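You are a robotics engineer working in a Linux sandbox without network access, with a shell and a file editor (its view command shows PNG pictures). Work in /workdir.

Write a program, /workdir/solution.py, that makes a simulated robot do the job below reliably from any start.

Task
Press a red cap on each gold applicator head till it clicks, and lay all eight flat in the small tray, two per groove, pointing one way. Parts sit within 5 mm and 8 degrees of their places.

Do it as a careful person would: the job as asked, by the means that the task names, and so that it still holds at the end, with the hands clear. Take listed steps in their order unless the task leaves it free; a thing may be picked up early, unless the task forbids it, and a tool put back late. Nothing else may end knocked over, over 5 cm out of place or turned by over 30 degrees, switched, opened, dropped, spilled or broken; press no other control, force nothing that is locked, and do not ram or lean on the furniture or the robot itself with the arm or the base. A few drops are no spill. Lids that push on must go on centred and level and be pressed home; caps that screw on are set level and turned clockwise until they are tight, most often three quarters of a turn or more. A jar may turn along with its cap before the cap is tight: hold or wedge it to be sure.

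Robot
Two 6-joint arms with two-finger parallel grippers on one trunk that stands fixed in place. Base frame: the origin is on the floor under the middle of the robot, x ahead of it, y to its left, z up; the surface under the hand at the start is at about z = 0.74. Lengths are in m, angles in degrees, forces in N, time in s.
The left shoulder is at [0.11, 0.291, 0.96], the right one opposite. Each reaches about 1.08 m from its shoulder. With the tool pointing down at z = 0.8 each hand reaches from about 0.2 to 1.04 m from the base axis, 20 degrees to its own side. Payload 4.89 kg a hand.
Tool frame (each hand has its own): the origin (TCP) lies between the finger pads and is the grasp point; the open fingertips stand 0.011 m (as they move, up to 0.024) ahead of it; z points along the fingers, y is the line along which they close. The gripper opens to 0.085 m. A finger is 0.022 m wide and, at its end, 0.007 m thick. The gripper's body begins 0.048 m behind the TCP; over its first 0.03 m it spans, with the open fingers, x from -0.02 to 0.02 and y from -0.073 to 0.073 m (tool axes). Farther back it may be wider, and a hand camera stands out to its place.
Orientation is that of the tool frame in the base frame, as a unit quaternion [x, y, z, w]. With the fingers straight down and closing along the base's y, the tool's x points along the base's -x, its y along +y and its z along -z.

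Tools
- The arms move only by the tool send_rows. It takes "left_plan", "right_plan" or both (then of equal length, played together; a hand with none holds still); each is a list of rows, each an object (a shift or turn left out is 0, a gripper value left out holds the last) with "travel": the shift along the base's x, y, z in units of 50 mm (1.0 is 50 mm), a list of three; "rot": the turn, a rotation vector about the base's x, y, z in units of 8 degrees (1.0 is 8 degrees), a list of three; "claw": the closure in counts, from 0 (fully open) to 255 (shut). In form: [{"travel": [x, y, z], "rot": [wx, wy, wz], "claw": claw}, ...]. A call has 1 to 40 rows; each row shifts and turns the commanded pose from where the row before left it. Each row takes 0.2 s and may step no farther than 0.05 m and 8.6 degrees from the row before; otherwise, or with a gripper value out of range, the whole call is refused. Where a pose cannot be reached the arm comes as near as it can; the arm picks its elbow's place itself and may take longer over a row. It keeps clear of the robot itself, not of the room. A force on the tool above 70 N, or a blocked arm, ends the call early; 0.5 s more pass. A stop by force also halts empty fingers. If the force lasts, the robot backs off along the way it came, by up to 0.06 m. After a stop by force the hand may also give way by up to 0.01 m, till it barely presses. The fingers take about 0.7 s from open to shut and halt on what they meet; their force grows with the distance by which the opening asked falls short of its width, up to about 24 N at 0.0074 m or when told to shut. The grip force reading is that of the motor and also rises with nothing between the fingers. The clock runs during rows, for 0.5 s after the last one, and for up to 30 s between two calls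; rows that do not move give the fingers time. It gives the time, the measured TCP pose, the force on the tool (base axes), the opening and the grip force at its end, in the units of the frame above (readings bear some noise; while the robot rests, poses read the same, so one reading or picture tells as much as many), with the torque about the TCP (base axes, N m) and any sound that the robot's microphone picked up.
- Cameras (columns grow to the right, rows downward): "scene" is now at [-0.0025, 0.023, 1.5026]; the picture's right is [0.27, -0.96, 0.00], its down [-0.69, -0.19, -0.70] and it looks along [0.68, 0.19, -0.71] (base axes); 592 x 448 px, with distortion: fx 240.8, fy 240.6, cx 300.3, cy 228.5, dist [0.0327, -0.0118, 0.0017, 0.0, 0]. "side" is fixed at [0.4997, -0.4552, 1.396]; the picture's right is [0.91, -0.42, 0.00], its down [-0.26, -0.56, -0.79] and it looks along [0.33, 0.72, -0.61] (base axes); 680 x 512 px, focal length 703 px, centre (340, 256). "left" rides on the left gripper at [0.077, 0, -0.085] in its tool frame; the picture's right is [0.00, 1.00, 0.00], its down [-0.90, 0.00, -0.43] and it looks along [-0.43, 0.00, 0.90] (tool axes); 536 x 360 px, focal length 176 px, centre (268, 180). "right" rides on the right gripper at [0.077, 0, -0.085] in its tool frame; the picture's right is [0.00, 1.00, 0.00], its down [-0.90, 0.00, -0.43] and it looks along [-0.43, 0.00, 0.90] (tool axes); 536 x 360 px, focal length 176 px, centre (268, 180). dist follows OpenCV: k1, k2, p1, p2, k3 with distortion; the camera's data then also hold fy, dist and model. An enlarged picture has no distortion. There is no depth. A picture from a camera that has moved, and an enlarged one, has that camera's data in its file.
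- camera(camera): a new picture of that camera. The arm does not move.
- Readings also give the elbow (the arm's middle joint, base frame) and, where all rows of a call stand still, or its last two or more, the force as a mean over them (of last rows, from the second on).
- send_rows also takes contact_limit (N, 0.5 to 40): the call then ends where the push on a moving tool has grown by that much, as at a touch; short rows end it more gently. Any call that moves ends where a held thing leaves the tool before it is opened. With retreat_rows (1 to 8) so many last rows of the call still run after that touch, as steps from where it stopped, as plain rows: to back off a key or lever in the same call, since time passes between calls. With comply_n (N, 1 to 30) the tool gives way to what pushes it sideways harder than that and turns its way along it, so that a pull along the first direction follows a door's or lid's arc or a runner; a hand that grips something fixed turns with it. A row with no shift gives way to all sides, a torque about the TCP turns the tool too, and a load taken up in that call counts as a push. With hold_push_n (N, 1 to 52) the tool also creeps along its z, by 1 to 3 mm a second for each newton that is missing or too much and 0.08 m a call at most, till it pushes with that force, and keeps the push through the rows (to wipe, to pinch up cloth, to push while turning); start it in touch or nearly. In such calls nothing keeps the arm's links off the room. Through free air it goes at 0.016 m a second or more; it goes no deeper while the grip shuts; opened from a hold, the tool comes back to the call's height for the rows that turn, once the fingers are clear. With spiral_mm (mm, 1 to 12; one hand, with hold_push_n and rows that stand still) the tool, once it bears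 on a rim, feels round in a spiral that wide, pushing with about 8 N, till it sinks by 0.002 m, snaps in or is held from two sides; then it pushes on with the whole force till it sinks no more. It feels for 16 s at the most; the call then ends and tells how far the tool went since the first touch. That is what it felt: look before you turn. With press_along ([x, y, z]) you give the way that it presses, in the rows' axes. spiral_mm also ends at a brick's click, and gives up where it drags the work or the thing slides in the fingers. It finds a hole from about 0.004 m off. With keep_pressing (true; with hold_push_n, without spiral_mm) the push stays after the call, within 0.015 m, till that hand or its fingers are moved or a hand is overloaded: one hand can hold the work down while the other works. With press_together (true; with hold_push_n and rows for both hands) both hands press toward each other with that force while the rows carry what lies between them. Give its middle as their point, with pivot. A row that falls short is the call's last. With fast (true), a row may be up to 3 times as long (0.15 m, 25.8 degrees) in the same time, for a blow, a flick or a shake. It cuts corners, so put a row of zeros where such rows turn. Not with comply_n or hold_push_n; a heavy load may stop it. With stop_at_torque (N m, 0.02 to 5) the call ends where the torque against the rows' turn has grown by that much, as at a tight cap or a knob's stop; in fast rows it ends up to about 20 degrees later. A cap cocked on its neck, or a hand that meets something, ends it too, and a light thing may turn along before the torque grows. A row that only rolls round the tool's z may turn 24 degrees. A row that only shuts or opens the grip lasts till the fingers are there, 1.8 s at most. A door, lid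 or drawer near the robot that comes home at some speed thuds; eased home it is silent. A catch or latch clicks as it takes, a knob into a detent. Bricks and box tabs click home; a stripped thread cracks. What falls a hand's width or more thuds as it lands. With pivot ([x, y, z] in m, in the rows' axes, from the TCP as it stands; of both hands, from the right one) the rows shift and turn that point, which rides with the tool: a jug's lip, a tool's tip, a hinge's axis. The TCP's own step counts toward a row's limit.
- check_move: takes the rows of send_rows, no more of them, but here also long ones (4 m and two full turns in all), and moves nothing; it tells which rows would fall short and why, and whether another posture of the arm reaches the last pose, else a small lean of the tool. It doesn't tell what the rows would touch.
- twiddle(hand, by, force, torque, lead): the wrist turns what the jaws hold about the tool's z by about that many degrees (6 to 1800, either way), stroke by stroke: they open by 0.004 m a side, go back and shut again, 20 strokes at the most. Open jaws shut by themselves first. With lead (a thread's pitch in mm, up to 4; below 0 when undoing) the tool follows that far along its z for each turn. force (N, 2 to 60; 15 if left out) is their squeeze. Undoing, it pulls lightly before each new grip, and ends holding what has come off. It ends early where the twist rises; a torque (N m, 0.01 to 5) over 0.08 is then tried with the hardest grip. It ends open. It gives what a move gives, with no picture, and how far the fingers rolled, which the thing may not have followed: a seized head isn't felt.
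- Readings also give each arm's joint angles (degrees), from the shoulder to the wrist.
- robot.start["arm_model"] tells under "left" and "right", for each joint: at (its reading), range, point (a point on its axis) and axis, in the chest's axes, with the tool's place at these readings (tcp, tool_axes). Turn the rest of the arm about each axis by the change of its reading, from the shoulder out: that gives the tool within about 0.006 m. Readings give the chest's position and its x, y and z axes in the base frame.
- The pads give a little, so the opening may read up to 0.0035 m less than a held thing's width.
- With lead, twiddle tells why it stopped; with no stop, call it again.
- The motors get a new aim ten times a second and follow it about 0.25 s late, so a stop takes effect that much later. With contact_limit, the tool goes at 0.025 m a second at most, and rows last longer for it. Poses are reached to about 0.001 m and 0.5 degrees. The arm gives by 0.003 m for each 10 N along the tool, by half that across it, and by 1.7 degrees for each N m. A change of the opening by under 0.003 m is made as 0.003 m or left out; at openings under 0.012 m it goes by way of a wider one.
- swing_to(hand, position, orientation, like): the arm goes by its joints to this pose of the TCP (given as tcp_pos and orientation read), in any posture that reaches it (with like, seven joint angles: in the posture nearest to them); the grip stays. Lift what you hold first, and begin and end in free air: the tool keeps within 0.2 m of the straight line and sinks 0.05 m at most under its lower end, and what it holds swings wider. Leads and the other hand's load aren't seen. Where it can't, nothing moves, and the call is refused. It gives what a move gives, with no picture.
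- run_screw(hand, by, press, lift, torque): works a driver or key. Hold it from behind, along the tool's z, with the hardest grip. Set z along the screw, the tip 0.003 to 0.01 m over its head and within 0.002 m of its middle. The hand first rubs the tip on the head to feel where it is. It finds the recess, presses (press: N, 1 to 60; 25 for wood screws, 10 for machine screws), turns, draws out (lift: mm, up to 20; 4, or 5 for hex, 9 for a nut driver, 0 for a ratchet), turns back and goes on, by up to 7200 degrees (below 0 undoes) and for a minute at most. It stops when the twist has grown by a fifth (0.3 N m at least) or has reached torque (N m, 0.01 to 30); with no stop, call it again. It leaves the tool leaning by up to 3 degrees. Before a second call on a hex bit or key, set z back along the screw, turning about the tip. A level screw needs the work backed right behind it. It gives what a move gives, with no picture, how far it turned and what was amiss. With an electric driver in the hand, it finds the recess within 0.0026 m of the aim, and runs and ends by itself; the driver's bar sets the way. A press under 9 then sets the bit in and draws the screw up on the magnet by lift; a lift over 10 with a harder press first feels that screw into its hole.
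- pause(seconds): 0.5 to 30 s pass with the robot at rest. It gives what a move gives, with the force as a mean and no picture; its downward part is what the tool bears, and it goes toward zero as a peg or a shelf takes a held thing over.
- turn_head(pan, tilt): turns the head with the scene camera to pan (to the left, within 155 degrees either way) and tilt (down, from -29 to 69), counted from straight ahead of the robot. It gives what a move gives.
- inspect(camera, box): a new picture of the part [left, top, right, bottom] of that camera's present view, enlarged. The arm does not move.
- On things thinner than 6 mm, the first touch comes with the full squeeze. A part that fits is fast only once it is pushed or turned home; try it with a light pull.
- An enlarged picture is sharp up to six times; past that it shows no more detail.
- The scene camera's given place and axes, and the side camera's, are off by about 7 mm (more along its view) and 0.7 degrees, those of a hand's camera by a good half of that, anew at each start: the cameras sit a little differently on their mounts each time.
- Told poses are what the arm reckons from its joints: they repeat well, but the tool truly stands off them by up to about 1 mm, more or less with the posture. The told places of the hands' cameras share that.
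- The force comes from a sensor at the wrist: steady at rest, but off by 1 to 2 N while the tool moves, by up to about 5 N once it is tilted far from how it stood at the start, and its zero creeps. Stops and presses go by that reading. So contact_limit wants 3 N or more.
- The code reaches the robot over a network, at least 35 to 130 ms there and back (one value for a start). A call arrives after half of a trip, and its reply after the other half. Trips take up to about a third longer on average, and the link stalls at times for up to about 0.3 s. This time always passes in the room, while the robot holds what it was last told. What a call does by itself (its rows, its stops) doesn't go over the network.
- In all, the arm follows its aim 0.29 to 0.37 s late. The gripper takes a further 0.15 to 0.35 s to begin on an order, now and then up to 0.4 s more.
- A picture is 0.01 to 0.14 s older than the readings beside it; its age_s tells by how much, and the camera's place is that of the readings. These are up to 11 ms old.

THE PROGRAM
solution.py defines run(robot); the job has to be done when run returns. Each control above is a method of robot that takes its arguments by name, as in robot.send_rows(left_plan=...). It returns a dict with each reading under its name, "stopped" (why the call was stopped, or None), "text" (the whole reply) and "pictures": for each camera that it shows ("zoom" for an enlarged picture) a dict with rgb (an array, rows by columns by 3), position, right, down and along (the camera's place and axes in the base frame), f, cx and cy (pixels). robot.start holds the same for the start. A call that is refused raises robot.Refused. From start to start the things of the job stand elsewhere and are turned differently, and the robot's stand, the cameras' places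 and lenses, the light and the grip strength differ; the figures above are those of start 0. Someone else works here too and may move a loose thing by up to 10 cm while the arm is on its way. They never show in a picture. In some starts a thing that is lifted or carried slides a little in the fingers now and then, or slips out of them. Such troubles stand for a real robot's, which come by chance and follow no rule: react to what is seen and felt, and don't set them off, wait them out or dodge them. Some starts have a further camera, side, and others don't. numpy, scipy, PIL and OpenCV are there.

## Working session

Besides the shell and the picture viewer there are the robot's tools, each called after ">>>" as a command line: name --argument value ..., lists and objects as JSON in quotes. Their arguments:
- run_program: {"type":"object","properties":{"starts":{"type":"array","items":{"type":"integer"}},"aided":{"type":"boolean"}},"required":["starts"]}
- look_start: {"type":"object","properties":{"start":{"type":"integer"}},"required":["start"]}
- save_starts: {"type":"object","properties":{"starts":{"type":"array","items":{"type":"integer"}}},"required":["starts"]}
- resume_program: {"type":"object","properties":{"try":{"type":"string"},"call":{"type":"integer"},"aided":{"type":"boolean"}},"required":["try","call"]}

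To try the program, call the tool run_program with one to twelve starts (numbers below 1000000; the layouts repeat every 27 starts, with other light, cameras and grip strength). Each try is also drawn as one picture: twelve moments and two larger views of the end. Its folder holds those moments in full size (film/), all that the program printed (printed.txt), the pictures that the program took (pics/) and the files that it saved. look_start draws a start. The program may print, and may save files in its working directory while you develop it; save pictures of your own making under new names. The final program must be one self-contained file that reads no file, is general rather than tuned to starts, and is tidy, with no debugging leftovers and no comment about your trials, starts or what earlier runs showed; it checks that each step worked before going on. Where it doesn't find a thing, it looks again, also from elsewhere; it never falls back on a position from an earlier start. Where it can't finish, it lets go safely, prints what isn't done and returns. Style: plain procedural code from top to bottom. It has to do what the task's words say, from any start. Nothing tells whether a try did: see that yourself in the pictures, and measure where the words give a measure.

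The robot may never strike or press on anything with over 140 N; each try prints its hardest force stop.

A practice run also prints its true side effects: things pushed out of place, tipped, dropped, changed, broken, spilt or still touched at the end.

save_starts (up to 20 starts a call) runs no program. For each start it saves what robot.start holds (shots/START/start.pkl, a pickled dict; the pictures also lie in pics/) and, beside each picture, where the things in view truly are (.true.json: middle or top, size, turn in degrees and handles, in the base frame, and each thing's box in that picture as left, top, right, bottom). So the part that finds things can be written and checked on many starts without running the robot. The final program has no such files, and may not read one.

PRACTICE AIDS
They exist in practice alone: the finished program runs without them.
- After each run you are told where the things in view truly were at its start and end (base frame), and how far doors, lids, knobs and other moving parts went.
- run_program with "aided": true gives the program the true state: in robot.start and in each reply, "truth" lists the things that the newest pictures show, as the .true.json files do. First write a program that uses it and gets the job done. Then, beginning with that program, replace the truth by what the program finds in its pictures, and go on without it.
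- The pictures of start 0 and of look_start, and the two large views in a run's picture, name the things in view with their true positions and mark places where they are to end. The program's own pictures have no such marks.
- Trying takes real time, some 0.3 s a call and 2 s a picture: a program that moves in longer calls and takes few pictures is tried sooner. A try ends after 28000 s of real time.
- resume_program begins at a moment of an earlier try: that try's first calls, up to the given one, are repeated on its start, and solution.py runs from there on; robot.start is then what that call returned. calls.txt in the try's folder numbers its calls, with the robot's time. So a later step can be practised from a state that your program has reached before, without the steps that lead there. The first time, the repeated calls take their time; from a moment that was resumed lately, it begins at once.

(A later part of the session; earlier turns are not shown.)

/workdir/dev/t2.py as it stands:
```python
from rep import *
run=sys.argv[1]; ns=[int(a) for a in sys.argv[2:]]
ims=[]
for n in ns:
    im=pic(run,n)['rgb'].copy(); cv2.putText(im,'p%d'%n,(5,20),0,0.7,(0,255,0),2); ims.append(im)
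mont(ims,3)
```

```bash
cd /workdir; cat > dev/lg.sh <<'E'
#!/bin/bash
# log without survey listings
grep -v "^ *[0-9.]* p[0-9]*        " /workdir/runs/$1/log.txt | cut -c1-${2:-190}
E
chmod +x dev/lg.sh; head -22 runs/009_start5/log.txt | cut -c1-150; dev/lg.sh 009_start5 | sed -n 6,110p; tail -22 runs/009_start5/log.txt | cut -c1-150
```

```text
   5.6 p001 seek tray[748.8 176.7 740. ] yaw -0.2 up 1.00 out 0.0 err 1.41
  14.2 p001    descend missing 8.1 err [ 0.7 -0.3  8.1] F [-0.1, -0.4, 0.6]
  14.2 p001 table 740.1
  37.1 p009 calibrated [3.29, -0.87, -8.69, -0.39, 0.13, -0.07] tray[746.1 180.3 740.1] yaw 0.1 up 1.00 out 0.0 err inf cpu 0.7
  49.2 p021 SURVEY tray[745.8 180.8 740.1] yaw 0.1 up 1.00 out 0.0 err 0.13 wall [ -1. 100.] 0.627 {'head': 8, 'cap': 8, 'pair': 0} cpu 3.3
  49.2 p021        cap[773.  151.1 752.1] yaw -89.9 up 1.00 out 0.0 err 0.13 groove
  49.2 p021        cap[718.8 153.6 752.1] yaw -89.9 up 1.00 out 0.0 err 0.18 groove
  49.2 p021        cap[827.  154.4 752.1] yaw -89.9 up 1.00 out 0.0 err 0.15 groove
  49.2 p021        cap[664.7 154.4 752.1] yaw -89.8 up 1.00 out 0.0 err 0.21 groove
  49.2 p021        cap[664.5 207.7 752.1] yaw -89.6 up 1.00 out 0.0 err 0.20 groove
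  49.2 p021        cap[826.9 208.8 752.1] yaw -89.9 up 1.00 out 0.0 err 0.18 groove
  49.2 p021        cap[772.8 209.  752.1] yaw -89.9 up 1.00 out 0.0 err 0.12 groove
  49.2 p021        cap[718.7 209.7 752.1] yaw -89.6 up 1.00 out 0.0 err 0.13 groove
  49.2 p021        head[875.2  -1.6 746.9] yaw -49.1 up 0.99 out 0.0 err 0.13 table
  49.2 p021        head[616.5  29.2 746.9] yaw 123.3 up 0.99 out 0.0 err 0.29 table
  49.2 p021        head[703.3  68.4 746.9] yaw 93.3 up 0.99 out 0.0 err 0.18 table
  49.2 p021        head[907.1 186.3 746.9] yaw 49.7 up 0.99 out 0.0 err 0.11 table
  49.2 p021        head[861.8 317.8 746.9] yaw -122.7 up 0.99 out 0.0 err 0.15 table
  49.2 p021        head[804.2 426.8 746.9] yaw 46.7 up 0.99 out 0.0 err 0.13 table
  49.2 p021        head[788.6 497.8 746.9] yaw 164.2 up 0.99 out 0.0 err 0.21 table
  49.2 p021        head[689.3 -56.7 746.9] yaw 109.2 up 0.99 out 0.0 err 0.14 table
  49.2 p021 MOVE_ASIDE cap[827.  154.4 752.1] yaw -89.9 up 1.00 out 0.0 err 0.15 groove
  49.2 p021 MOVE_ASIDE cap[827.  154.4 752.1] yaw -89.9 up 1.00 out 0.0 err 0.15 groove
  53.3 p022   examine cap[827.6 153.4 752.1] yaw -90.0 up 1.00 out 0.0 err 0.19 groove moved [ 0.6 -1.   0. ] 0.1   TRUE-est [-0.6 -0.4 -0.1] dyaw 0.0 tilt 90 (est 90)
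  53.3 p022   grasp cost 16.6 open 47.5 lean [0. 5.] roll 9 room 77 q7 9.5
  56.5 p022    descend missing 0.0 err [ 0.4 -0.6  0.3] F [-0.2, -0.3, 1.1]
  58.4 p022    gap asked 36.5 got 42.4 force 16.2
  65.7 p022    descend missing 2.9 err [0.6 0.  2.9] F [-0.2, -0.2, 0.8]
  67.0 p022    gap asked 54.4 got 54.0 force 0.2
  67.0 p022   put cap[796.    0.  749.1] yaw -90.2 up 1.00 out 0.0 err 0.19
  67.0 p022 CHECK_CAP cap[796.    0.  749.1] yaw -90.2 up 1.00 out 0.0 err 0.19 table
  70.9 p023   examine cap[795.6   0.  749.1] yaw -90.1 up 1.00 out 0.0 err 0.10 table moved [-0.4  0.   0. ] 0.1 mouth  TRUE-est [-0.6 -1.  -0.1] dyaw 0.1 tilt 90 (est 90)
  70.9 p023 INSERT head[875.2  -1.6 746.9] yaw -49.1 up 0.99 out 0.0 err 0.13 table
  73.2 p024   examine head[875.7  -2.2 746.9] yaw -48.9 up 0.99 out 0.0 err 0.14 table moved [ 0.4 -0.6  0. ] 0.2   TRUE-est [-0.7 -0.8  0.1] dyaw -0.1 tilt 99 (est 99)
  73.2 p024   grasp cost 0.6 open 45.0 lean [ 0. -0.] roll 149 room 22 q7 149.1
  76.7 p024    descend missing 0.0 err [-0.2  0.  -0.1] F [0.0, -0.4, 0.4]
  78.0 p024    gap asked 25.5 got 31.3 force 16.0
  80.9 p025   hold head shift [ 2.9 -0.  -4.2] pitch 7.4 err 0.47 (was 0.66)  TRUE-est [-0.3 -1.   0.2] dyaw -0.1 tilt 90 (est 90)
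  80.9 p026   examine cap[795.8  -0.7 749.1] yaw -90.2 up 1.00 out 0.0 err 0.13 table moved [ 0.3 -0.7  0. ] 0.1 mouth  TRUE-est [-0.8 -0.3 -0.1] dyaw 0.2 tilt 90 (est 90)
  86.2 p026    descend missing 2.7 err [ 0.6 -0.1  2.7] F [0.0, -0.6, 0.4]
  90.9 p026    gap asked 41.3 got 41.2 force 0.0
  90.9 p026 SQUEEZE pair[795.8  -2.8 749.1] yaw -90.2 up 1.00 out 4.0 err inf table
  95.1 p027   examine pair[796.3  -4.6 749.1] yaw -88.9 up 1.00 out 5.0 err 0.25 table moved [ 0.5 -1.8  0. ] 1.3   TRUE-est [-0.5  0.1 -0.1] dyaw 0.9 tilt 90 (est 90)
  95.1 p027   grasp cost 0.0 open 69.0 lean [ 0. -0.] roll 22 room 57 q7 20.7
  98.8 p027    descend missing 0.0 err [-0.2  0.3  0.3] F [0.1, -0.1, 0.4]
 104.5 p027    send None ['heard: snap']
 104.5 p027    gap asked 0.0 got 50.4 force 27.6
 105.8 p027    gap asked 62.4 got 62.8 force 0.1
 105.8 p027 MOVE_ASIDE cap[826.9 208.8 752.1] yaw -89.9 up 1.00 out 0.0 err 0.18 groove
 108.7 p028   examine cap[827.9 206.7 752.1] yaw -90.2 up 1.00 out 0.0 err 0.28 groove moved [ 1.  -2.2  0. ] 0.3   TRUE-est [-0.9 -0.7 -0.1] dyaw 0.2 tilt 90 (est 90)
 108.7 p028   grasp cost 6.0 open 56.0 lean [ 0. -0.] roll 6 room 72 q7 5.7
 111.6 p028    descend missing 0.0 err [ 0.1 -0.1  0.4] F [-0.2, -0.2, 0.6]
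 113.7 p028    gap asked 36.5 got 42.8 force 16.6
 120.6 p028    descend missing 3.1 err [0.2 0.1 3.1] F [0.0, 0.0, 0.6]
 121.9 p028    gap asked 54.4 got 54.0 force 0.0
 121.9 p028   put cap[772.  324.  749.1] yaw -60.0 up 1.00 out 0.0 err 0.28
 121.9 p028 LAY pair[796.3  -4.6 749.1] yaw -88.9 up 1.00 out 0.0 err 0.25 table
 125.0 p029   examine pair[796.7  -4.6 749.1] yaw -88.9 up 1.00 out 0.0 err 0.10 table moved [0.4 0.  0. ] 0.0   TRUE-est [-0.8 -0.4 -0.1] dyaw -0.1 tilt 90 (est 90)
 125.0 p029   grasp cost 0.0 open 45.0 lean [ 0. -0.] roll 112 room 65 q7 111.8
 128.5 p029    descend missing 0.0 err [-0.2  0.1  0.9] F [-0.1, -0.1, 0.4]
 129.8 p029    gap asked 25.5 got 30.9 force 16.4
 132.5 p030   tray tray[745.5 178.6 740.1] yaw -0.3 up 1.00 out 0.0 err 0.29 moved [-0.3 -2.3  0. ] 0.39  TRUE-est [0.5 0.4 6.9] dyaw 0.3 tilt 0 (est 90)
 132.5 p031   hold pair shift [ 1.9  0.  -0.6] pitch 2.2 err 0.14 (was 1.01)  TRUE-est [-0.3 -1.6 -1.2] dyaw -0.3 tilt 89 (est 90)
 136.2 p031    descend missing 0.0 err [-0.3 -0.1 -0.3] F [-0.2, -0.2, -0.3]
 137.5 p031    gap asked 38.9 got 38.4 force 0.0
 139.0 p032   examine pair[827.2 151.9 752.1] yaw -90.4 up 1.00 out 0.0 err 0.09 placed moved [ 0.8 -0.   0. ] 0.1   TRUE-est [-0.1 -0.9 -0.1] dyaw 0.4 tilt 90 (est 90)
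 139.0 p032 CHECK_CAP cap[772.  324.  749.1] yaw -60.0 up 1.00 out 0.0 err 0.28 table
 141.1 p033   examine cap[771.6 323.7 749.1] yaw -59.7 up 1.00 out 0.0 err 0.14 table moved [-0.4 -0.3  0. ] 0.3 mouth  TRUE-est [ 0.4 -0.7 -0.1] dyaw -0.3 tilt 90 (est 90)
 141.1 p033 INSERT head[861.8 317.8 746.9] yaw -122.7 up 0.99 out 0.0 err 0.15 table
 143.8 p034   examine head[862.7 317.  746.9] yaw -122.7 up 0.99 out 0.0 err 0.11 table moved [ 0.9 -0.8  0. ] 0.0   TRUE-est [-0.7 -0.   0.1] dyaw -0.3 tilt 99 (est 99)
 143.8 p034   grasp cost 0.4 open 45.0 lean [ 4.2 -2.7] roll 55 room 27 q7 55.3
 147.3 p034    descend missing 0.0 err [-0.6 -0.1  0.4] F [0.1, -0.2, -0.1]
 148.8 p034    gap asked 25.5 got 30.9 force 16.3
 152.1 p035   hold head shift [ 2.  -0.  -2.4] pitch 4.4 err 0.33 (was 0.61)  TRUE-est [ 0.5 -0.  -0.6] dyaw -0.2 tilt 90 (est 90)
 152.1 p036   examine cap[772.  323.2 749.1] yaw -59.7 up 1.00 out 0.0 err 0.13 table moved [ 0.4 -0.4  0. ] 0.0 mouth  TRUE-est [ 0.  -0.2 -0.1] dyaw -0.3 tilt 90 (est 90)
 157.0 p036    descend missing 3.5 err [0.1 0.7 3.5] F [-0.4, -0.3, 0.8]
 161.6 p036    gap asked 40.9 got 40.3 force 0.0
 161.6 p036 SQUEEZE pair[772.8 321.9 749.1] yaw -59.7 up 1.00 out 4.0 err inf table
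 165.5 p037   examine pair[774.1 320.7 749.1] yaw -61.7 up 1.00 out 4.0 err 0.18 table moved [ 1.3 -1.2  0. ] 2.0   TRUE-est [-1.  -0.4 -0.1] dyaw -0.3 tilt 90 (est 90)
 165.5 p037   grasp cost 0.0 open 68.0 lean [ 0. -0.] roll 26 room 57 q7 27.8
 169.3 p037    descend missing 0.0 err [0.8 0.4 0.1] F [0.3, -0.4, 0.8]
 175.0 p037    send None ['heard: snap']
 175.0 p037    gap asked 0.0 got 50.4 force 28.2
 176.3 p037    gap asked 62.4 got 62.8 force 0.1
 176.3 p037 LAY pair[774.1 320.7 749.1] yaw -61.7 up 1.00 out 0.0 err 0.18 table
 180.4 p038   examine pair[773.4 319.5 749.1] yaw -62.1 up 1.00 out 0.0 err 0.11 table moved [-0.8 -1.2  0. ] 0.4   TRUE-est [-0.2  0.  -0.1] dyaw 0.1 tilt 90 (est 90)
 180.4 p038   grasp cost 0.0 open 45.0 lean [ 0. -0.] roll -65 room 65 q7 -64.5
 183.9 p038    descend missing 0.0 err [-0.4  0.3 -0.3] F [0.2, 0.2, 0.2]
 185.4 p038    gap asked 25.5 got 30.9 force 17.1
 187.9 p039   tray tray[745.7 178.7 740.1] yaw -0.4 up 1.00 out 0.0 err 0.42 moved [0.2 0.1 0. ] 0.10  TRUE-est [0.3 0.3 6.9] dyaw 0.4 tilt 0 (est 90)
 187.9 p040   hold pair shift [-0.8  0.   0.2] pitch -1.0 err 0.08 (was 0.40)  TRUE-est [ 0.1 -1.3  0.6] dyaw 0.2 tilt 90 (est 90)
 191.6 p040    descend missing 0.0 err [ 0.1  0.  -0.1] F [0.3, -0.4, -0.4]
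 192.9 p040    gap asked 38.9 got 38.4 force 0.1
 194.4 p041   examine pair[827.3 203.  752.1] yaw -90.4 up 1.00 out 0.0 err 0.19 placed moved [ 0.4 -1.5  0. ] 0.0   TRUE-est [-0.2 -1.  -0.1] dyaw 0.4 tilt 90 (est 90)
 194.4 p041 MOVE_ASIDE cap[772.6 148.7 752.1] yaw -90.4 up 1.00 out 0.0 err 0.13 groove
 197.9 p042   examine cap[773.7 148.7 752.1] yaw -90.2 up 1.00 out 0.0 err 0.28 groove moved [ 1. -0.  0.] 0.1   TRUE-est [-0.7  0.3 -0.1] dyaw 0.2 tilt 90 (est 90)
 197.9 p042   grasp cost 13.5 open 56.0 lean [0. 5.] roll 10 room 77 q7 10.2
 200.8 p042    descend missing 0.0 err [ 0.9 -1.2  0.6] F [-0.1, -0.2, 0.4]
 203.3 p042    gap asked 36.5 got 42.4 force 16.9
 211.7 p042    descend missing 3.1 err [1.  0.3 3.1] F [0.0, 0.0, 0.8]
 213.0 p042    gap asked 54.4 got 54.4 force 0.0
 213.0 p042   put cap[796.   60.  749.1] yaw 179.7 up 1.00 out 0.0 err 0.28
 213.0 p042 CHECK_CAP cap[796.   60.  749.1] yaw 179.7 up 1.00 out 0.0 err 0.28 table
 216.8 p043   examine cap[797.6  61.3 749.1] yaw -179.9 up 1.00 out 0.0 err 0.12 table moved [1.6 1.3 0. ] 0.4 mouth  TRUE-est [-0.6 -0.3 -0.1] dyaw -0.1 tilt 90 (est 90)
 216.8 p043 INSERT head[703.3  68.4 746.9] yaw 93.3 up 0.99 out 0.0 err 0.18 table
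 220.2 p044   examine head[703.6  67.6 746.9] yaw 93.1 up 0.99 out 0.0 err 0.13 table moved [ 0.3 -0.8  0. ] 0.2   TRUE-est [-0.6  0.4  0.1] dyaw -0.1 tilt 99 (est 99)
 220.2 p044   grasp cost 0.4 open 45.0 lean [-5.  -0.3] roll -69 room 54 q7 -68.5
 223.9 p044    descend missing 0.0 err [ 0.2  1.1 -0.1] F [0.4, -0.1, 0.5]
 226.0 p044    gap asked 25.5 got 30.9 force 16.8
 229.9 p045   hold head shift [ 1.8  0.  -3.8] pitch 6.0 err 0.41 (was 0.50)  TRUE-est [-0.6 -1.  -0.3] dyaw -0.0 tilt 90 (est 90)
 229.9 p046   examine cap[797.2  61.  749.1] yaw 179.8 up 1.00 out 0.0 err 0.15 table moved [-0.4 -0.2  0. ] 0.3 mouth  TRUE-est [-0.2 -0.  -0.1] dyaw 0.2 tilt 90 (est 90)
 235.2 p046    descend missing 3.0 err [-0.  -0.   3.1] F [0.0, -0.3, 1.0]
 239.8 p046    gap asked 40.9 got 40.3 force 0.1
 239.8 p046 SQUEEZE pair[795.5  61.  749.1] yaw 179.8 up 1.00 out 4.0 err inf table
 243.9 p047   examine pair[794.5  60.9 749.1] yaw 179.9 up 1.00 out 6.3 err 0.21 table moved [-1.  -0.1  0. ] 0.1   TRUE-est [-0.3  0.  -0.1] dyaw -0.9 tilt 90 (est 90)
 243.9 p047   grasp cost 0.0 open 70.3 lean [ 0. -0.] roll 107 room 56 q7 106.2
 247.6 p047    descend missing 0.0 err [-0.2 -0.2  0.3] F [-0.4, -0.2, 0.5]
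 253.3 p047    send None ['heard: snap']
 253.3 p047    gap asked 0.0 got 50.4 force 27.7
 254.6 p047    gap asked 62.4 got 62.8 force 0.1
 254.6 p047 MOVE_ASIDE cap[772.9 206.6 752.1] yaw -90.4 up 1.00 out 0.0 err 0.12 groove
 258.8 p048   examine cap[773.8 205.5 752.1] yaw -90.3 up 1.00 out 0.0 err 0.23 groove moved [ 0.8 -1.1  0. ] 0.0   TRUE-est [-0.8 -0.5 -0.1] dyaw -0.7 tilt 90 (est 90)
 258.8 p048   grasp cost 6.0 open 56.0 lean [ 0. -0.] roll 6 room 72 q7 6.0
 261.7 p048    descend missing 0.0 err [-0.1  0.4  0.2] F [-0.1, -0.2, 0.3]
 263.8 p048    gap asked 36.5 got 42.4 force 16.7
 270.8 p048    descend missing 2.9 err [ 0.2 -0.4  2.9] F [-0.2, -0.1, 0.6]
 272.1 p048    gap asked 54.4 got 54.0 force 0.1
 701.4 p099    gap asked 0.0 got 50.4 force 27.8
 702.7 p099    gap asked 62.4 got 62.8 force 0.1
 702.7 p099 LAY pair[712.3 317.6 749.1] yaw -89.3 up 1.00 out 0.0 err 0.19 table
 706.8 p100   examine pair[712.2 317.3 749.1] yaw -89.2 up 1.00 out 0.0 err 0.11 table moved [-0.1 -0.4  0. ] 0.1   TRUE-est [-0.3 -0.3 -0.1] dyaw 0.2
 706.8 p100   grasp cost 0.0 open 45.0 lean [ 0. -0.] roll -92 room 65 q7 -92.0
 710.3 p100    descend missing 0.0 err [0.4 0.3 0.1] F [-0.1, -0.2, 0.4]
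 711.6 p100    gap asked 25.5 got 30.9 force 16.0
 714.1 p101   tray tray[746.7 176.6 740.1] yaw 0.1 up 1.00 out 0.0 err 0.30 moved [ 0.3 -0.6  0. ] 0.39  TRUE-est [-0.7  0.4  6.9] dyaw -0.1 tilt 0 (e
 714.1 p102   hold pair shift [-0.1  0.   0.6] pitch -1.4 err 0.22 (was 0.33)  TRUE-est [0.5 0.  0.1] dyaw -0.6 tilt 91 (est 90)
 717.8 p102    descend missing 0.0 err [-0.1  0.7  0. ] F [-0.2, -0.1, 0.6]
 719.5 p102    gap asked 38.9 got 38.4 force 0.0
 721.0 p103   examine pair[665.6 202.7 752.1] yaw -90.4 up 1.00 out 0.0 err 0.25 placed moved [-0.1  0.1  0. ] 0.5   TRUE-est [-0.5  0.3 -0.1] dyaw 0.
 742.4 p107 SURVEY tray[745.6 177.  740.1] yaw -0.2 up 1.00 out 0.0 err 0.15 wall [  0. 100.] 0.636 {'head': 0, 'cap': 0, 'pair': 8} cpu 9.7
 742.4 p107        pair[826.7 150.2 752.1] yaw -90.1 up 1.00 out 0.0 err 0.18 placed
 742.4 p107        pair[772.7 150.  752.1] yaw -90.2 up 1.00 out 0.0 err 0.14 placed
 742.4 p107        pair[718.5 150.2 752.1] yaw -90.4 up 1.00 out 0.0 err 0.16 placed
 742.4 p107        pair[664.3 151.5 752.1] yaw -90.4 up 1.00 out 0.0 err 0.22 placed
 742.4 p107        pair[826.9 202.  752.1] yaw -90.1 up 1.00 out 0.0 err 0.32 placed
 742.4 p107        pair[719.5 203.3 752.1] yaw -89.9 up 1.00 out 0.0 err 0.46 placed
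 742.4 p107        pair[772.8 202.9 752.1] yaw -90.3 up 1.00 out 0.0 err 0.27 placed
 742.4 p107        pair[664.5 204.2 752.1] yaw -90.2 up 1.00 out 0.0 err 0.37 placed
 742.4 p107 real 675 cpu 25
```

```bash
cd /workdir; head -22 runs/009_start11/log.txt | cut -c1-150; dev/lg.sh 009_start11 | grep -E "SURVEY|MOVE_|INSERT|SQUEEZE|LAY|CHECK|!!|put " | cut -c1-130 | head -120
```

```text
   5.7 p001 seek tray[440.6 182.2 740. ] yaw 0.1 up 1.00 out 0.0 err 0.51
  13.8 p001    descend missing 8.2 err [0.7 0.1 8.2] F [0.5, 0.2, 1.2]
  13.8 p001 table 740.2
  37.2 p009 calibrated [-1.49, 1.56, 4.43, -0.07, -0.09, -0.26] tray[445.4 180.2 740.2] yaw 0.2 up 1.00 out 0.0 err inf cpu 0.7
  49.7 p021 SURVEY tray[445.1 179.7 740.2] yaw 0.2 up 1.00 out 0.0 err 0.19 wall [ -1.5 100. ] 0.628 {'head': 8, 'cap': 8, 'pair': 0} cpu 3.2
  49.7 p021        cap[472.3 150.3 752.2] yaw -89.8 up 1.00 out 0.0 err 0.13 groove
  49.7 p021        cap[418.1 152.6 752.2] yaw -89.9 up 1.00 out 0.0 err 0.11 groove
  49.7 p021        cap[526.4 153.6 752.2] yaw -89.8 up 1.00 out 0.0 err 0.13 groove
  49.7 p021        cap[363.9 153.3 752.2] yaw -89.6 up 1.00 out 0.0 err 0.17 groove
  49.7 p021        cap[363.8 206.7 752.2] yaw -89.6 up 1.00 out 0.0 err 0.22 groove
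  49.7 p021        cap[526.2 208.  752.2] yaw -89.8 up 1.00 out 0.0 err 0.15 groove
  49.7 p021        cap[472.1 208.1 752.2] yaw -90.1 up 1.00 out 0.0 err 0.12 groove
  49.7 p021        cap[417.8 208.9 752.2] yaw -89.8 up 1.00 out 0.0 err 0.17 groove
  49.7 p021        head[403.   50.6 747. ] yaw -147.0 up 0.99 out 0.0 err 0.19 table
  49.7 p021        head[292.4  66.2 747. ] yaw -116.2 up 0.99 out 0.0 err 0.15 table
  49.7 p021        head[282.1 174.3 747. ] yaw -115.5 up 0.99 out 0.0 err 0.35 table
  49.7 p021        head[630.7 208.7 747. ] yaw -72.7 up 0.99 out 0.0 err 0.14 table
  49.7 p021        head[407.5 299.5 747. ] yaw 111.6 up 0.99 out 0.0 err 0.13 table
  49.7 p021        head[281.4 297.5 747. ] yaw -47.7 up 0.99 out 0.0 err 0.14 table
  49.7 p021        head[397.3 375.2 747. ] yaw 159.9 up 0.99 out 0.0 err 0.11 table
  49.7 p021        head[615.8 340.7 747. ] yaw -121.4 up 0.99 out 0.0 err 0.17 table
  49.7 p021 MOVE_ASIDE cap[526.4 153.6 752.2] yaw -89.8 up 1.00 out 0.0 err 0.13 groove
  49.7 p021 SURVEY tray[445.1 179.7 740.2] yaw 0.2 up 1.00 out 0.0 err 0.19 wall [ -1.5 100. ] 0.628 {'head': 8, 'cap': 8, 'pair':
  49.7 p021 MOVE_ASIDE cap[526.4 153.6 752.2] yaw -89.8 up 1.00 out 0.0 err 0.13 groove
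  70.1 p022   put cap[508.   60.  749.2] yaw -179.6 up 1.00 out 0.0 err 0.46
  70.1 p022 CHECK_CAP cap[508.   60.  749.2] yaw -179.6 up 1.00 out 0.0 err 0.46 table
  73.9 p023 INSERT head[403.   50.6 747. ] yaw -147.0 up 0.99 out 0.0 err 0.19 table
  99.0 p026 SQUEEZE pair[505.5  60.4 749.2] yaw -179.6 up 1.00 out 4.0 err inf table
 115.6 p027 MOVE_ASIDE cap[526.2 208.  752.2] yaw -89.8 up 1.00 out 0.0 err 0.15 groove
 133.5 p028   put cap[544.  324.  749.2] yaw -89.8 up 1.00 out 0.0 err 0.31
 133.5 p028 LAY pair[503.2  60.2 749.2] yaw -175.9 up 1.00 out 0.0 err 0.15 table
 152.6 p032 CHECK_CAP cap[544.  324.  749.2] yaw -89.8 up 1.00 out 0.0 err 0.31 table
 154.7 p033 INSERT head[615.8 340.7 747. ] yaw -121.4 up 0.99 out 0.0 err 0.17 table
 174.5 p036 SQUEEZE pair[544.4 321.9 749.2] yaw -89.7 up 1.00 out 4.0 err inf table
 189.5 p037 LAY pair[544.4 320.6 749.2] yaw -86.2 up 1.00 out 0.0 err 0.19 table
 207.7 p041 MOVE_ASIDE cap[472.4 150.9 752.2] yaw -89.7 up 1.00 out 0.0 err 0.13 groove
 226.4 p042   put cap[436.   60.  749.2] yaw 0.7 up 1.00 out 0.0 err 0.29
 226.4 p042 CHECK_CAP cap[436.   60.  749.2] yaw 0.7 up 1.00 out 0.0 err 0.29 table
 234.6 p043 INSERT head[292.4  66.2 747. ] yaw -116.2 up 0.99 out 0.0 err 0.15 table
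 265.0 p046 SQUEEZE pair[436.2  59.6 749.2] yaw 1.1 up 1.00 out 4.0 err inf table
 285.6 p047 MOVE_ASIDE cap[472.  208.6 752.2] yaw -90.0 up 1.00 out 0.0 err 0.12 groove
 303.1 p048   put cap[484.  324.  749.2] yaw -89.8 up 1.00 out 0.0 err 0.37
 303.1 p048 LAY pair[437.4  59.8 749.2] yaw 2.8 up 1.00 out 0.0 err 0.19 table
 322.0 p052 CHECK_CAP cap[484.  324.  749.2] yaw -89.8 up 1.00 out 0.0 err 0.37 table
 324.2 p053 INSERT head[407.5 299.5 747. ] yaw 111.6 up 0.99 out 0.0 err 0.13 table
 346.2 p056 SQUEEZE pair[482.5 322.9 749.2] yaw -89.8 up 1.00 out 4.0 err inf table
 362.8 p057 LAY pair[481.9 320.1 749.2] yaw -90.6 up 1.00 out 0.0 err 0.17 table
 385.6 p062 MOVE_ASIDE cap[418.3 153.5 752.2] yaw -89.7 up 1.00 out 0.0 err 0.11 groove
 405.0 p063   put cap[388.   60.  749.2] yaw 0.5 up 1.00 out 0.0 err 0.29
 405.0 p063 CHECK_CAP cap[388.   60.  749.2] yaw 0.5 up 1.00 out 0.0 err 0.29 table
 408.8 p064 INSERT head[282.1 174.3 747. ] yaw -115.5 up 0.99 out 0.0 err 0.35 table
 430.4 p067 SQUEEZE pair[385.2  60.2 749.2] yaw -179.2 up 1.00 out 4.0 err inf table
 440.0 p068 !! in straddle : the fingers met something on the way down
 456.0 p076 SURVEY tray[444.7 180.4 740.2] yaw 0.4 up 1.00 out 0.0 err 0.09 wall [  0. 100.] 0.636 {'head': 4, 'cap': 4, 'pair': 4
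 456.0 p076 CHECK_CAP cap[344.8  58.9 749.2] yaw -178.4 up 1.00 out 0.0 err 0.05 table
 459.8 p077 MOVE_ASIDE cap[345.   59.8 749.2] yaw -178.4 up 1.00 out 0.0 err 0.14 table
 474.6 p078   put cap[340.   12.  749.2] yaw 151.3 up 1.00 out 0.0 err 0.15
 474.6 p078 INSERT head[389.1  61.  747. ] yaw -178.1 up 0.99 out 0.0 err 0.32 table
 495.3 p081 SQUEEZE pair[338.6  12.  749.2] yaw 151.4 up 1.00 out 4.0 err inf table
 504.9 p082 !! in straddle : the fingers met something on the way down
 521.3 p090 SURVEY tray[444.9 180.5 740.2] yaw 0.4 up 1.00 out 0.0 err 0.13 wall [  0. 100.] 0.636 {'head': 4, 'cap': 4, 'pair': 4
 521.3 p090 CHECK_CAP cap[303.8  29.8 749.2] yaw -28.4 up 1.00 out 0.0 err 0.18 table
 525.7 p091 MOVE_ASIDE cap[304.1  30.3 749.2] yaw 151.6 up 1.00 out 0.0 err 0.14 table
 541.3 p092   put cap[400.   48.  749.2] yaw 151.4 up 1.00 out 0.0 err 0.14
 541.3 p092 INSERT head[342.1   8.5 747. ] yaw 151.9 up 0.99 out 0.0 err 0.76 table
 561.2 p095 SQUEEZE pair[396.5  48.3 749.2] yaw 151.6 up 1.00 out 4.0 err inf table
 565.2 p096 MOVE_ASIDE pair[381.6  55.9 749.2] yaw 150.9 up 1.00 out 36.5 err 0.33 table
 581.8 p097   put pair[376.   48.  749.2] yaw 150.7 up 1.00 out 36.5 err 0.46
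 581.8 p097 MOVE_ASIDE pair[376.   48.  749.2] yaw 150.7 up 1.00 out 36.5 err 0.46 table
 605.7 p099   put pair[376.   48.  749.2] yaw 159.4 up 1.00 out 41.4 err 1.07
 605.7 p099 MOVE_ASIDE pair[376.   48.  749.2] yaw 159.4 up 1.00 out 41.4 err 1.07 table
 629.2 p101   put pair[376.   48.  749.2] yaw 162.2 up 1.00 out 43.2 err 0.67
 629.2 p101 MOVE_ASIDE pair[376.   48.  749.2] yaw 162.2 up 1.00 out 43.2 err 0.67 table
 653.4 p103   put pair[376.   48.  749.2] yaw 163.6 up 1.00 out 42.9 err 0.77
 653.4 p103 MOVE_ASIDE pair[376.   48.  749.2] yaw 163.6 up 1.00 out 42.9 err 0.77 table
 677.8 p105   put pair[376.   48.  749.2] yaw 162.8 up 1.00 out 42.0 err 0.68
 677.8 p105 MOVE_ASIDE pair[376.   48.  749.2] yaw 162.8 up 1.00 out 42.0 err 0.68 table
 702.1 p107   put pair[376.   48.  749.2] yaw 163.2 up 1.00 out 41.9 err 0.69
 702.1 p107 MOVE_ASIDE pair[376.   48.  749.2] yaw 163.2 up 1.00 out 41.9 err 0.69 table
 727.0 p109   put pair[376.   48.  749.2] yaw 163.7 up 1.00 out 42.9 err 0.71
 727.0 p109 MOVE_ASIDE pair[376.   48.  749.2] yaw 163.7 up 1.00 out 42.9 err 0.71 table
 751.4 p111   put pair[376.   48.  749.2] yaw 163.6 up 1.00 out 42.6 err 0.68
 751.4 p111 MOVE_ASIDE pair[376.   48.  749.2] yaw 163.6 up 1.00 out 42.6 err 0.68 table
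 775.3 p113   put pair[376.   48.  749.2] yaw 164.0 up 1.00 out 42.8 err 0.74
 775.3 p113 MOVE_ASIDE pair[376.   48.  749.2] yaw 164.0 up 1.00 out 42.8 err 0.74 table
 802.7 p115   put pair[376.   48.  749.2] yaw 164.0 up 1.00 out 42.8 err 0.74
 802.7 p115 MOVE_ASIDE pair[376.   48.  749.2] yaw 164.0 up 1.00 out 42.8 err 0.74 table
 826.9 p117   put pair[376.   48.  749.2] yaw 163.8 up 1.00 out 43.5 err 0.79
 826.9 p117 MOVE_ASIDE pair[376.   48.  749.2] yaw 163.8 up 1.00 out 43.5 err 0.79 table
 851.0 p119   put pair[376.   48.  749.2] yaw 164.3 up 1.00 out 44.0 err 0.73
 851.0 p119 MOVE_ASIDE pair[376.   48.  749.2] yaw 164.3 up 1.00 out 44.0 err 0.73 table
 875.2 p121   put pair[376.   48.  749.2] yaw 163.1 up 1.00 out 42.4 err 0.71
 875.2 p121 MOVE_ASIDE pair[376.   48.  749.2] yaw 163.1 up 1.00 out 42.4 err 0.71 table
 900.1 p123   put pair[376.   48.  749.2] yaw 163.8 up 1.00 out 41.0 err 0.73
 900.1 p123 MOVE_ASIDE pair[376.   48.  749.2] yaw 163.8 up 1.00 out 41.0 err 0.73 table
 923.6 p125   put pair[376.   48.  749.2] yaw 164.0 up 1.00 out 42.4 err 0.68
 923.6 p125 MOVE_ASIDE pair[376.   48.  749.2] yaw 164.0 up 1.00 out 42.4 err 0.68 table
 946.3 p127   put pair[376.   48.  749.2] yaw 164.4 up 1.00 out 41.4 err 0.73
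 946.3 p127 MOVE_ASIDE pair[376.   48.  749.2] yaw 164.4 up 1.00 out 41.4 err 0.73 table
 974.2 p129   put pair[376.   48.  749.2] yaw 164.5 up 1.00 out 42.2 err 0.72
 974.2 p129 MOVE_ASIDE pair[376.   48.  749.2] yaw 164.5 up 1.00 out 42.2 err 0.72 table
 998.9 p131   put pair[376.   48.  749.2] yaw 164.6 up 1.00 out 42.7 err 0.88
 998.9 p131 MOVE_ASIDE pair[376.   48.  749.2] yaw 164.6 up 1.00 out 42.7 err 0.88 table
1023.0 p133   put pair[376.   48.  749.2] yaw 163.9 up 1.00 out 43.7 err 0.81
1023.0 p133 MOVE_ASIDE pair[376.   48.  749.2] yaw 163.9 up 1.00 out 43.7 err 0.81 table
1047.5 p135   put pair[376.   48.  749.2] yaw 164.8 up 1.00 out 42.3 err 0.71
1047.5 p135 MOVE_ASIDE pair[376.   48.  749.2] yaw 164.8 up 1.00 out 42.3 err 0.71 table
1071.8 p137   put pair[376.   48.  749.2] yaw 164.8 up 1.00 out 42.5 err 0.74
1071.8 p137 MOVE_ASIDE pair[376.   48.  749.2] yaw 164.8 up 1.00 out 42.5 err 0.74 table
1100.2 p139   put pair[376.   48.  749.2] yaw 164.0 up 1.00 out 42.2 err 0.71
1100.2 p139 MOVE_ASIDE pair[376.   48.  749.2] yaw 164.0 up 1.00 out 42.2 err 0.71 table
1124.4 p141   put pair[376.   48.  749.2] yaw 164.5 up 1.00 out 44.6 err 0.78
1124.4 p141 MOVE_ASIDE pair[376.   48.  749.2] yaw 164.5 up 1.00 out 44.6 err 0.78 table
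1148.9 p143   put pair[376.   48.  749.2] yaw 164.1 up 1.00 out 45.1 err 0.81
1148.9 p143 MOVE_ASIDE pair[376.   48.  749.2] yaw 164.1 up 1.00 out 45.1 err 0.81 table
1173.7 p145   put pair[376.   48.  749.2] yaw 163.9 up 1.00 out 43.0 err 0.70
1173.7 p145 MOVE_ASIDE pair[376.   48.  749.2] yaw 163.9 up 1.00 out 43.0 err 0.70 table
1198.5 p147   put pair[376.   48.  749.2] yaw 164.3 up 1.00 out 42.7 err 0.71
1198.5 p147 MOVE_ASIDE pair[376.   48.  749.2] yaw 164.3 up 1.00 out 42.7 err 0.71 table
1222.4 p149   put pair[376.   48.  749.2] yaw 164.1 up 1.00 out 41.6 err 0.69
1222.4 p149 MOVE_ASIDE pair[376.   48.  749.2] yaw 164.1 up 1.00 out 41.6 err 0.69 table
1247.0 p151   put pair[376.   48.  749.2] yaw 164.3 up 1.00 out 41.7 err 0.71
1247.0 p151 MOVE_ASIDE pair[376.   48.  749.2] yaw 164.3 up 1.00 out 41.7 err 0.71 table
1271.1 p153   put pair[376.   48.  749.2] yaw 164.6 up 1.00 out 41.7 err 0.71
1271.1 p153 MOVE_ASIDE pair[376.   48.  749.2] yaw 164.6 up 1.00 out 41.7 err 0.71 table
1300.2 p155   put pair[376.   48.  749.2] yaw 164.0 up 1.00 out 41.8 err 0.72
1300.2 p155 MOVE_ASIDE pair[376.   48.  749.2] yaw 164.0 up 1.00 out 41.8 err 0.72 table
1324.2 p157   put pair[376.   48.  749.2] yaw 164.9 up 1.00 out 43.7 err 0.76
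1324.2 p157 MOVE_ASIDE pair[376.   48.  749.2] yaw 164.9 up 1.00 out 43.7 err 0.76 table
1348.6 p159   put pair[376.   48.  749.2] yaw 164.3 up 1.00 out 43.3 err 0.74
1348.6 p159 MOVE_ASIDE pair[376.   48.  749.2] yaw 164.3 up 1.00 out 43.3 err 0.74 table
1377.7 p161   put pair[376.   48.  749.2] yaw 164.0 up 1.00 out 44.1 err 0.75
1377.7 p161 MOVE_ASIDE pair[376.   48.  749.2] yaw 164.0 up 1.00 out 44.1 err 0.75 table
1401.9 p163   put pair[376.   48.  749.2] yaw 163.7 up 1.00 out 44.3 err 0.76
1401.9 p163 MOVE_ASIDE pair[376.   48.  749.2] yaw 163.7 up 1.00 out 44.3 err 0.76 table
1426.1 p165   put pair[376.   48.  749.2] yaw 164.3 up 1.00 out 43.4 err 0.70
1426.1 p165 MOVE_ASIDE pair[376.   48.  749.2] yaw 164.3 up 1.00 out 43.4 err 0.70 table
1455.4 p167   put pair[376.   48.  749.2] yaw 164.0 up 1.00 out 43.7 err 0.70
1455.4 p167 MOVE_ASIDE pair[376.   48.  749.2] yaw 164.0 up 1.00 out 43.7 err 0.70 table
1480.8 p169   put pair[376.   48.  749.2] yaw 164.1 up 1.00 out 45.1 err 0.81
1480.8 p169 MOVE_ASIDE pair[376.   48.  749.2] yaw 164.1 up 1.00 out 45.1 err 0.81 table
1505.1 p171   put pair[376.   48.  749.2] yaw 162.9 up 1.00 out 44.3 err 0.74
```

```bash
cd /workdir; for s in 1 5 11; do echo == $s; dev/lg.sh 009_start$s 200 | awk '$1<1100' | grep -E -A6 "hold head" | grep -E "hold head|ADOPT|descend|examine pair|!!" | cut -c1-175; done
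```

```text
== 1
  83.3 p024   hold head shift [ 3.9  0.  -2.9] pitch 5.4 err 0.39 (was 1.37)  TRUE-est [-0.3 -2.5  0.6] dyaw 1.2 tilt 90 (est 90)
  83.3 p024   ADOPTED slide
  87.8 p025    descend missing 4.3 err [-0.3 -0.4  4.3] F [-0.5, -0.7, 1.1]
 100.6 p026   examine pair[723.2 -62.3 748.7] yaw -89.6 up 1.00 out 3.5 err 0.23 table moved [-0.   1.2  0. ] 0.5   TRUE-est [-0.2  1.   0.3] dyaw -0.4 tilt 90 (est 90)
 161.1 p034   hold head shift [-0.6  0.   0.8] pitch -4.1 err 0.25 (was 0.32)  TRUE-est [-1.1  0.2  0.6] dyaw 0.8 tilt 91 (est 90)
 166.1 p035    descend missing 2.9 err [0.2 0.1 2.9] F [0.2, -0.5, 0.0]
 179.1 p036   examine pair[750.9 332.6 748.7] yaw -26.1 up 1.00 out 7.6 err 0.21 table moved [ 1.5 -0.7  0. ] 3.8   TRUE-est [0.1 0.8 0.3] dyaw 1.1 tilt 90 (est 90)
 343.2 p068   hold head shift [  5.7  -0.  -11.1] pitch 13.3 err 1.09 (was 1.25)  TRUE-est [-1.7 -0.7  1.3] dyaw 1.3 tilt 90 (est 91)
 347.3 p069    descend missing 0.0 err [ 0.7 -0.9  2.2] F [-0.8, 0.3, 3.4]
 347.3 p069 !! in insert : the head did not come down on the table
 354.2 p069    descend missing 1.3 err [ 0.3 -0.4  1.3] F [-0.3, -0.2, 1.0]
 393.4 p082   hold head shift [ 1.4 -0.  -2.1] pitch 1.3 err 0.75 (was 0.80)  TRUE-est [-1.7 -0.1  0.5] dyaw -0.8 tilt 90 (est 90)
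 398.5 p083    descend missing 2.9 err [0.3 0.5 2.9] F [-0.6, 0.1, 0.3]
 407.1 p084   examine pair[769.1  -1.3 748.7] yaw 177.3 up 1.00 out 5.1 err 0.19 table moved [-1.8 -0.3  0. ] 2.4   TRUE-est [-0.6  1.   0.3] dyaw -1.3 tilt 90 (est 90)
 472.6 p092   hold head shift [ 0.4  0.  -0. ] pitch -5.9 err 0.43 (was 0.50)  TRUE-est [ 0.5 -0.5  2.1] dyaw -0.1 tilt 89 (est 90)
 477.5 p093    descend missing 1.6 err [0.4 0.6 1.7] F [-0.1, 1.0, 1.0]
 490.3 p094   examine pair[787.2 317.9 748.7] yaw -31.2 up 1.00 out 7.6 err 0.24 table moved [ 1.9 -2.5  0. ] 0.8   TRUE-est [0.1 1.2 0.3] dyaw 0.2 tilt 90 (est 90)
 557.7 p103   hold head shift [-0.1  0.   1. ] pitch 5.4 err 0.32 (was 0.39)  TRUE-est [0.3 0.6 0.4] dyaw 0.4 tilt 91 (est 90)
 562.4 p103    descend missing 3.1 err [-0.3  0.1  3.1] F [-0.4, 0.2, 0.7]
 571.0 p104   examine pair[783.  272.2 748.7] yaw -89.0 up 1.00 out 7.2 err 0.14 table moved [ 1.  -1.5  0. ] 1.2   TRUE-est [-1.1  0.4  0.3] dyaw -0.0 tilt 90 (est 90)
 630.4 p112   hold head shift [ 0.7 -0.   0. ] pitch -1.4 err 0.13 (was 0.38)  TRUE-est [-0.8  0.3  0.9] dyaw -0.5 tilt 90 (est 90)
 635.1 p113    descend missing 3.1 err [-0.5 -0.3  3.1] F [-0.5, 0.0, 0.6]
 643.7 p114   examine pair[711.7 271.1 748.7] yaw -93.8 up 1.00 out 7.4 err 0.13 table moved [ 0.5 -2.3  0. ] 3.2   TRUE-est [-1.2  0.6  0.3] dyaw -0.2 tilt 90 (est 90)
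 712.9 p123   hold head shift [ 2.2 -0.  -2.3] pitch 0.3 err 0.60 (was 0.93)  TRUE-est [-3.7  0.1  1.1] dyaw -0.0 tilt 89 (est 90)
 718.1 p124    descend missing 2.3 err [ 0.4 -0.   2.3] F [0.0, -0.6, 1.5]
 726.8 p125   examine pair[745.5   0.1 748.7] yaw -179.8 up 1.00 out 1.9 err 0.18 table moved [-2.1 -1.2  0. ] 0.2   TRUE-est [28.5 98.9  3.3] dyaw -0.2 tilt 90 (est 90)
 784.7 p133   hold head shift [-0.3 -0.  -0.7] pitch 0.7 err 0.19 (was 0.42)  TRUE-est [0.4 1.3 0.6] dyaw -0.2 tilt 90 (est 90)
 789.4 p134    descend missing 3.3 err [0.4 0.1 3.3] F [0.0, 0.0, 0.6]
 798.0 p135   examine pair[748.  271.9 748.7] yaw -91.0 up 1.00 out 7.4 err 0.13 table moved [ 0.8 -1.4  0. ] 1.0   TRUE-est [-0.8  0.8  0.3] dyaw -1.0 tilt 90 (est 90)
== 5
  80.9 p025   hold head shift [ 2.9 -0.  -4.2] pitch 7.4 err 0.47 (was 0.66)  TRUE-est [-0.3 -1.   0.2] dyaw -0.1 tilt 90 (est 90)
  86.2 p026    descend missing 2.7 err [ 0.6 -0.1  2.7] F [0.0, -0.6, 0.4]
  95.1 p027   examine pair[796.3  -4.6 749.1] yaw -88.9 up 1.00 out 5.0 err 0.25 table moved [ 0.5 -1.8  0. ] 1.3   TRUE-est [-0.5  0.1 -0.1] dyaw 0.9 tilt 90 (est 90)
 152.1 p035   hold head shift [ 2.  -0.  -2.4] pitch 4.4 err 0.33 (was 0.61)  TRUE-est [ 0.5 -0.  -0.6] dyaw -0.2 tilt 90 (est 90)
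 157.0 p036    descend missing 3.5 err [0.1 0.7 3.5] F [-0.4, -0.3, 0.8]
 165.5 p037   examine pair[774.1 320.7 749.1] yaw -61.7 up 1.00 out 4.0 err 0.18 table moved [ 1.3 -1.2  0. ] 2.0   TRUE-est [-1.  -0.4 -0.1] dyaw -0.3 tilt 90 (est 90)
 229.9 p045   hold head shift [ 1.8  0.  -3.8] pitch 6.0 err 0.41 (was 0.50)  TRUE-est [-0.6 -1.  -0.3] dyaw -0.0 tilt 90 (est 90)
 235.2 p046    descend missing 3.0 err [-0.  -0.   3.1] F [0.0, -0.3, 1.0]
 243.9 p047   examine pair[794.5  60.9 749.1] yaw 179.9 up 1.00 out 6.3 err 0.21 table moved [-1.  -0.1  0. ] 0.1   TRUE-est [-0.3  0.  -0.1] dyaw -0.9 tilt 90 (est 90)
 313.2 p055   hold head shift [ 2.5  0.  -2.5] pitch 2.9 err 0.32 (was 0.72)  TRUE-est [ 1.1 -1.5  0.5] dyaw 0.6 tilt 91 (est 90)
 318.5 p056    descend missing 3.0 err [0.2 0.6 3.1] F [0.0, -0.1, 0.3]
 327.4 p057   examine pair[775.1 318.9 749.1] yaw -58.3 up 1.00 out 7.5 err 0.19 table moved [ 2.1 -2.7  0. ] 2.2   TRUE-est [-0.2 -0.3 -0.1] dyaw 0.3 tilt 90 (est 90)
 394.6 p065   hold head shift [ 1.7 -0.  -3.5] pitch 5.0 err 0.56 (was 0.62)  TRUE-est [-0.8 -0.9  0. ] dyaw -0.4 tilt 90 (est 90)
 399.7 p066    descend missing 3.1 err [ 0.2 -0.3  3.1] F [0.3, -0.7, 0.8]
 408.6 p067   examine pair[697.5  61.2 749.1] yaw 176.2 up 1.00 out 7.1 err 0.24 table moved [-1.7  0.3  0. ] 4.0   TRUE-est [ 0.  -0.7 -0.1] dyaw -0.2 tilt 90 (est 90)
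 491.2 p076   hold head shift [ 2.8 -0.  -2.1] pitch 2.6 err 0.34 (was 1.00)  TRUE-est [-0.  -2.1 -0.3] dyaw -0.6 tilt 90 (est 90)
 496.4 p077    descend missing 2.9 err [ 0.1 -0.3  2.9] F [0.0, -0.1, 0.3]
 504.9 p078   examine pair[736.5 318.9 749.1] yaw -93.8 up 1.00 out 6.2 err 0.20 table moved [-0.3 -3.5  0. ] 3.3   TRUE-est [ 0.   0.2 -0.1] dyaw -1.2 tilt 90 (est 90)
 576.1 p086   hold head shift [ 0.2 -0.  -0.1] pitch -2.7 err 0.15 (was 0.22)  TRUE-est [-0.3 -0.8  0.7] dyaw -0.2 tilt 89 (est 90)
 581.2 p087    descend missing 2.3 err [0.1 0.2 2.3] F [-0.4, 0.3, 0.4]
 590.0 p088   examine pair[679.3  45.3 749.1] yaw 1.6 up 1.00 out 3.0 err 0.21 table moved [ 0.8 -0.7  0. ] 1.6   TRUE-est [34.2 99.5  2.9] dyaw -1.6 tilt 90 (est 90)
 678.0 p097   hold head shift [ 2.4  0.  -2.2] pitch 4.4 err 0.37 (was 0.84)  TRUE-est [-0.2 -1.4 -0.9] dyaw 0.4 tilt 90 (est 90)
 683.1 p098    descend missing 3.7 err [0.6 0.2 3.7] F [-0.4, -0.4, 0.2]
 692.0 p099   examine pair[712.3 317.6 749.1] yaw -89.3 up 1.00 out 7.0 err 0.19 table moved [ 0.2 -3.   0. ] 0.9   TRUE-est [-0.4 -0.2 -0.1] dyaw -0.7 tilt 90 (est 90)
== 11
  89.1 p025   hold head shift [ 0.5 -0.  -0.7] pitch -1.2 err 0.11 (was 0.19)  TRUE-est [-0.2 -0.4  0.4] dyaw 0.1 tilt 90 (est 90)
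  94.3 p026    descend missing 2.6 err [-0.2 -0.   2.6] F [0.2, 0.0, 1.0]
 103.2 p027   examine pair[503.2  60.2 749.2] yaw -175.9 up 1.00 out 7.4 err 0.15 table moved [-2.3 -0.2  0. ] 3.7   TRUE-est [ 0.5 -0.6 -0.2] dyaw -0.1 tilt 90 (est 90)
 164.5 p035   hold head shift [ 0.6  0.  -2. ] pitch 1.4 err 0.50 (was 0.64)  TRUE-est [-0.5  0.1  1.2] dyaw 0.8 tilt 90 (est 90)
 169.8 p036    descend missing 2.3 err [-0.2 -0.   2.3] F [0.7, -0.1, 1.4]
 178.6 p037   examine pair[544.4 320.6 749.2] yaw -86.2 up 1.00 out 6.7 err 0.19 table moved [ 0.  -1.3  0. ] 3.5   TRUE-est [ 0.1 -0.3 -0.2] dyaw 0.2 tilt 90 (est 90)
 255.0 p045   hold head shift [-0.5 -0.  -0.2] pitch -2.0 err 0.29 (was 0.51)  TRUE-est [0.3 0.2 0.2] dyaw 1.0 tilt 89 (est 89)
 260.1 p046    descend missing 3.1 err [-0.6  0.   3.1] F [0.6, -0.3, 1.3]
 273.4 p047   examine pair[437.4  59.8 749.2] yaw 2.8 up 1.00 out 7.7 err 0.19 table moved [1.3 0.2 0. ] 1.7   TRUE-est [ 0.7 -0.2 -0.2] dyaw 0.2 tilt 90 (est 90)
 336.6 p055   hold head shift [ 2.   0.  -3.4] pitch 4.2 err 0.61 (was 0.67)  TRUE-est [ 0.1 -0.4  0.1] dyaw -0.4 tilt 91 (est 90)
 341.7 p056    descend missing 2.6 err [-0.  -0.2  2.6] F [0.0, -0.1, 1.4]
 350.4 p057   examine pair[481.9 320.1 749.2] yaw -90.6 up 1.00 out 7.8 err 0.17 table moved [-0.5 -2.8  0. ] 0.8   TRUE-est [ 0.1 -0.2 -0.2] dyaw -0.4 tilt 90 (est 90)
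 420.4 p066   hold head shift [ 1.1 -0.   0.1] pitch -2.0 err 0.15 (was 0.58)  TRUE-est [-0.7 -0.4 -0.1] dyaw 0.2 tilt 90 (est 90)
 425.5 p067    descend missing 3.1 err [ 0.6 -0.3  3.1] F [0.4, -0.1, 1.3]
 434.6 p068   examine pair[377.2  60.9 749.2] yaw -177.6 up 1.00 out 15.3 err 0.48 table moved [-7.9  0.6  0. ] 1.6   TRUE-est [-19.6  -0.4  -0.2] dyaw -1.4 tilt 90 (est 90)
 485.3 p080   hold head shift [0.5 0.  0.2] pitch -1.9 err 0.20 (was 0.37)  TRUE-est [-0.3  0.1  0.3] dyaw -0.4 tilt 89 (est 90)
 490.4 p081    descend missing 3.4 err [0.5 0.5 3.4] F [-0.2, 0.0, 2.0]
 499.5 p082   examine pair[331.9  15.  749.2] yaw 151.0 up 1.00 out 15.5 err 0.46 table moved [-6.8  3.   0. ] 0.4   TRUE-est [-17.6   9.3  -0.2] dyaw -0.0 tilt 90 (est 90)
 551.2 p094   hold head shift [ 0.1 -0.  -0.1] pitch -1.4 err 0.18 (was 0.20)  TRUE-est [ 0.3  0.4 -0.6] dyaw -1.4 tilt 90 (est 90)
 556.3 p095    descend missing 3.5 err [ 0.4 -0.2  3.5] F [0.2, 0.3, 1.9]
 565.2 p096   examine pair[381.6  55.9 749.2] yaw 150.9 up 1.00 out 36.5 err 0.33 table moved [-15.    7.6   0. ] 0.7   TRUE-est [ 0.9  0.3 -0.2] dyaw -0.9 tilt 90 (est 90)
```

```bash
cd /workdir/dev; python3 t2.py 009_start11 65 66 67 68 80 81 82 94 95
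```

```text
(no output)
```

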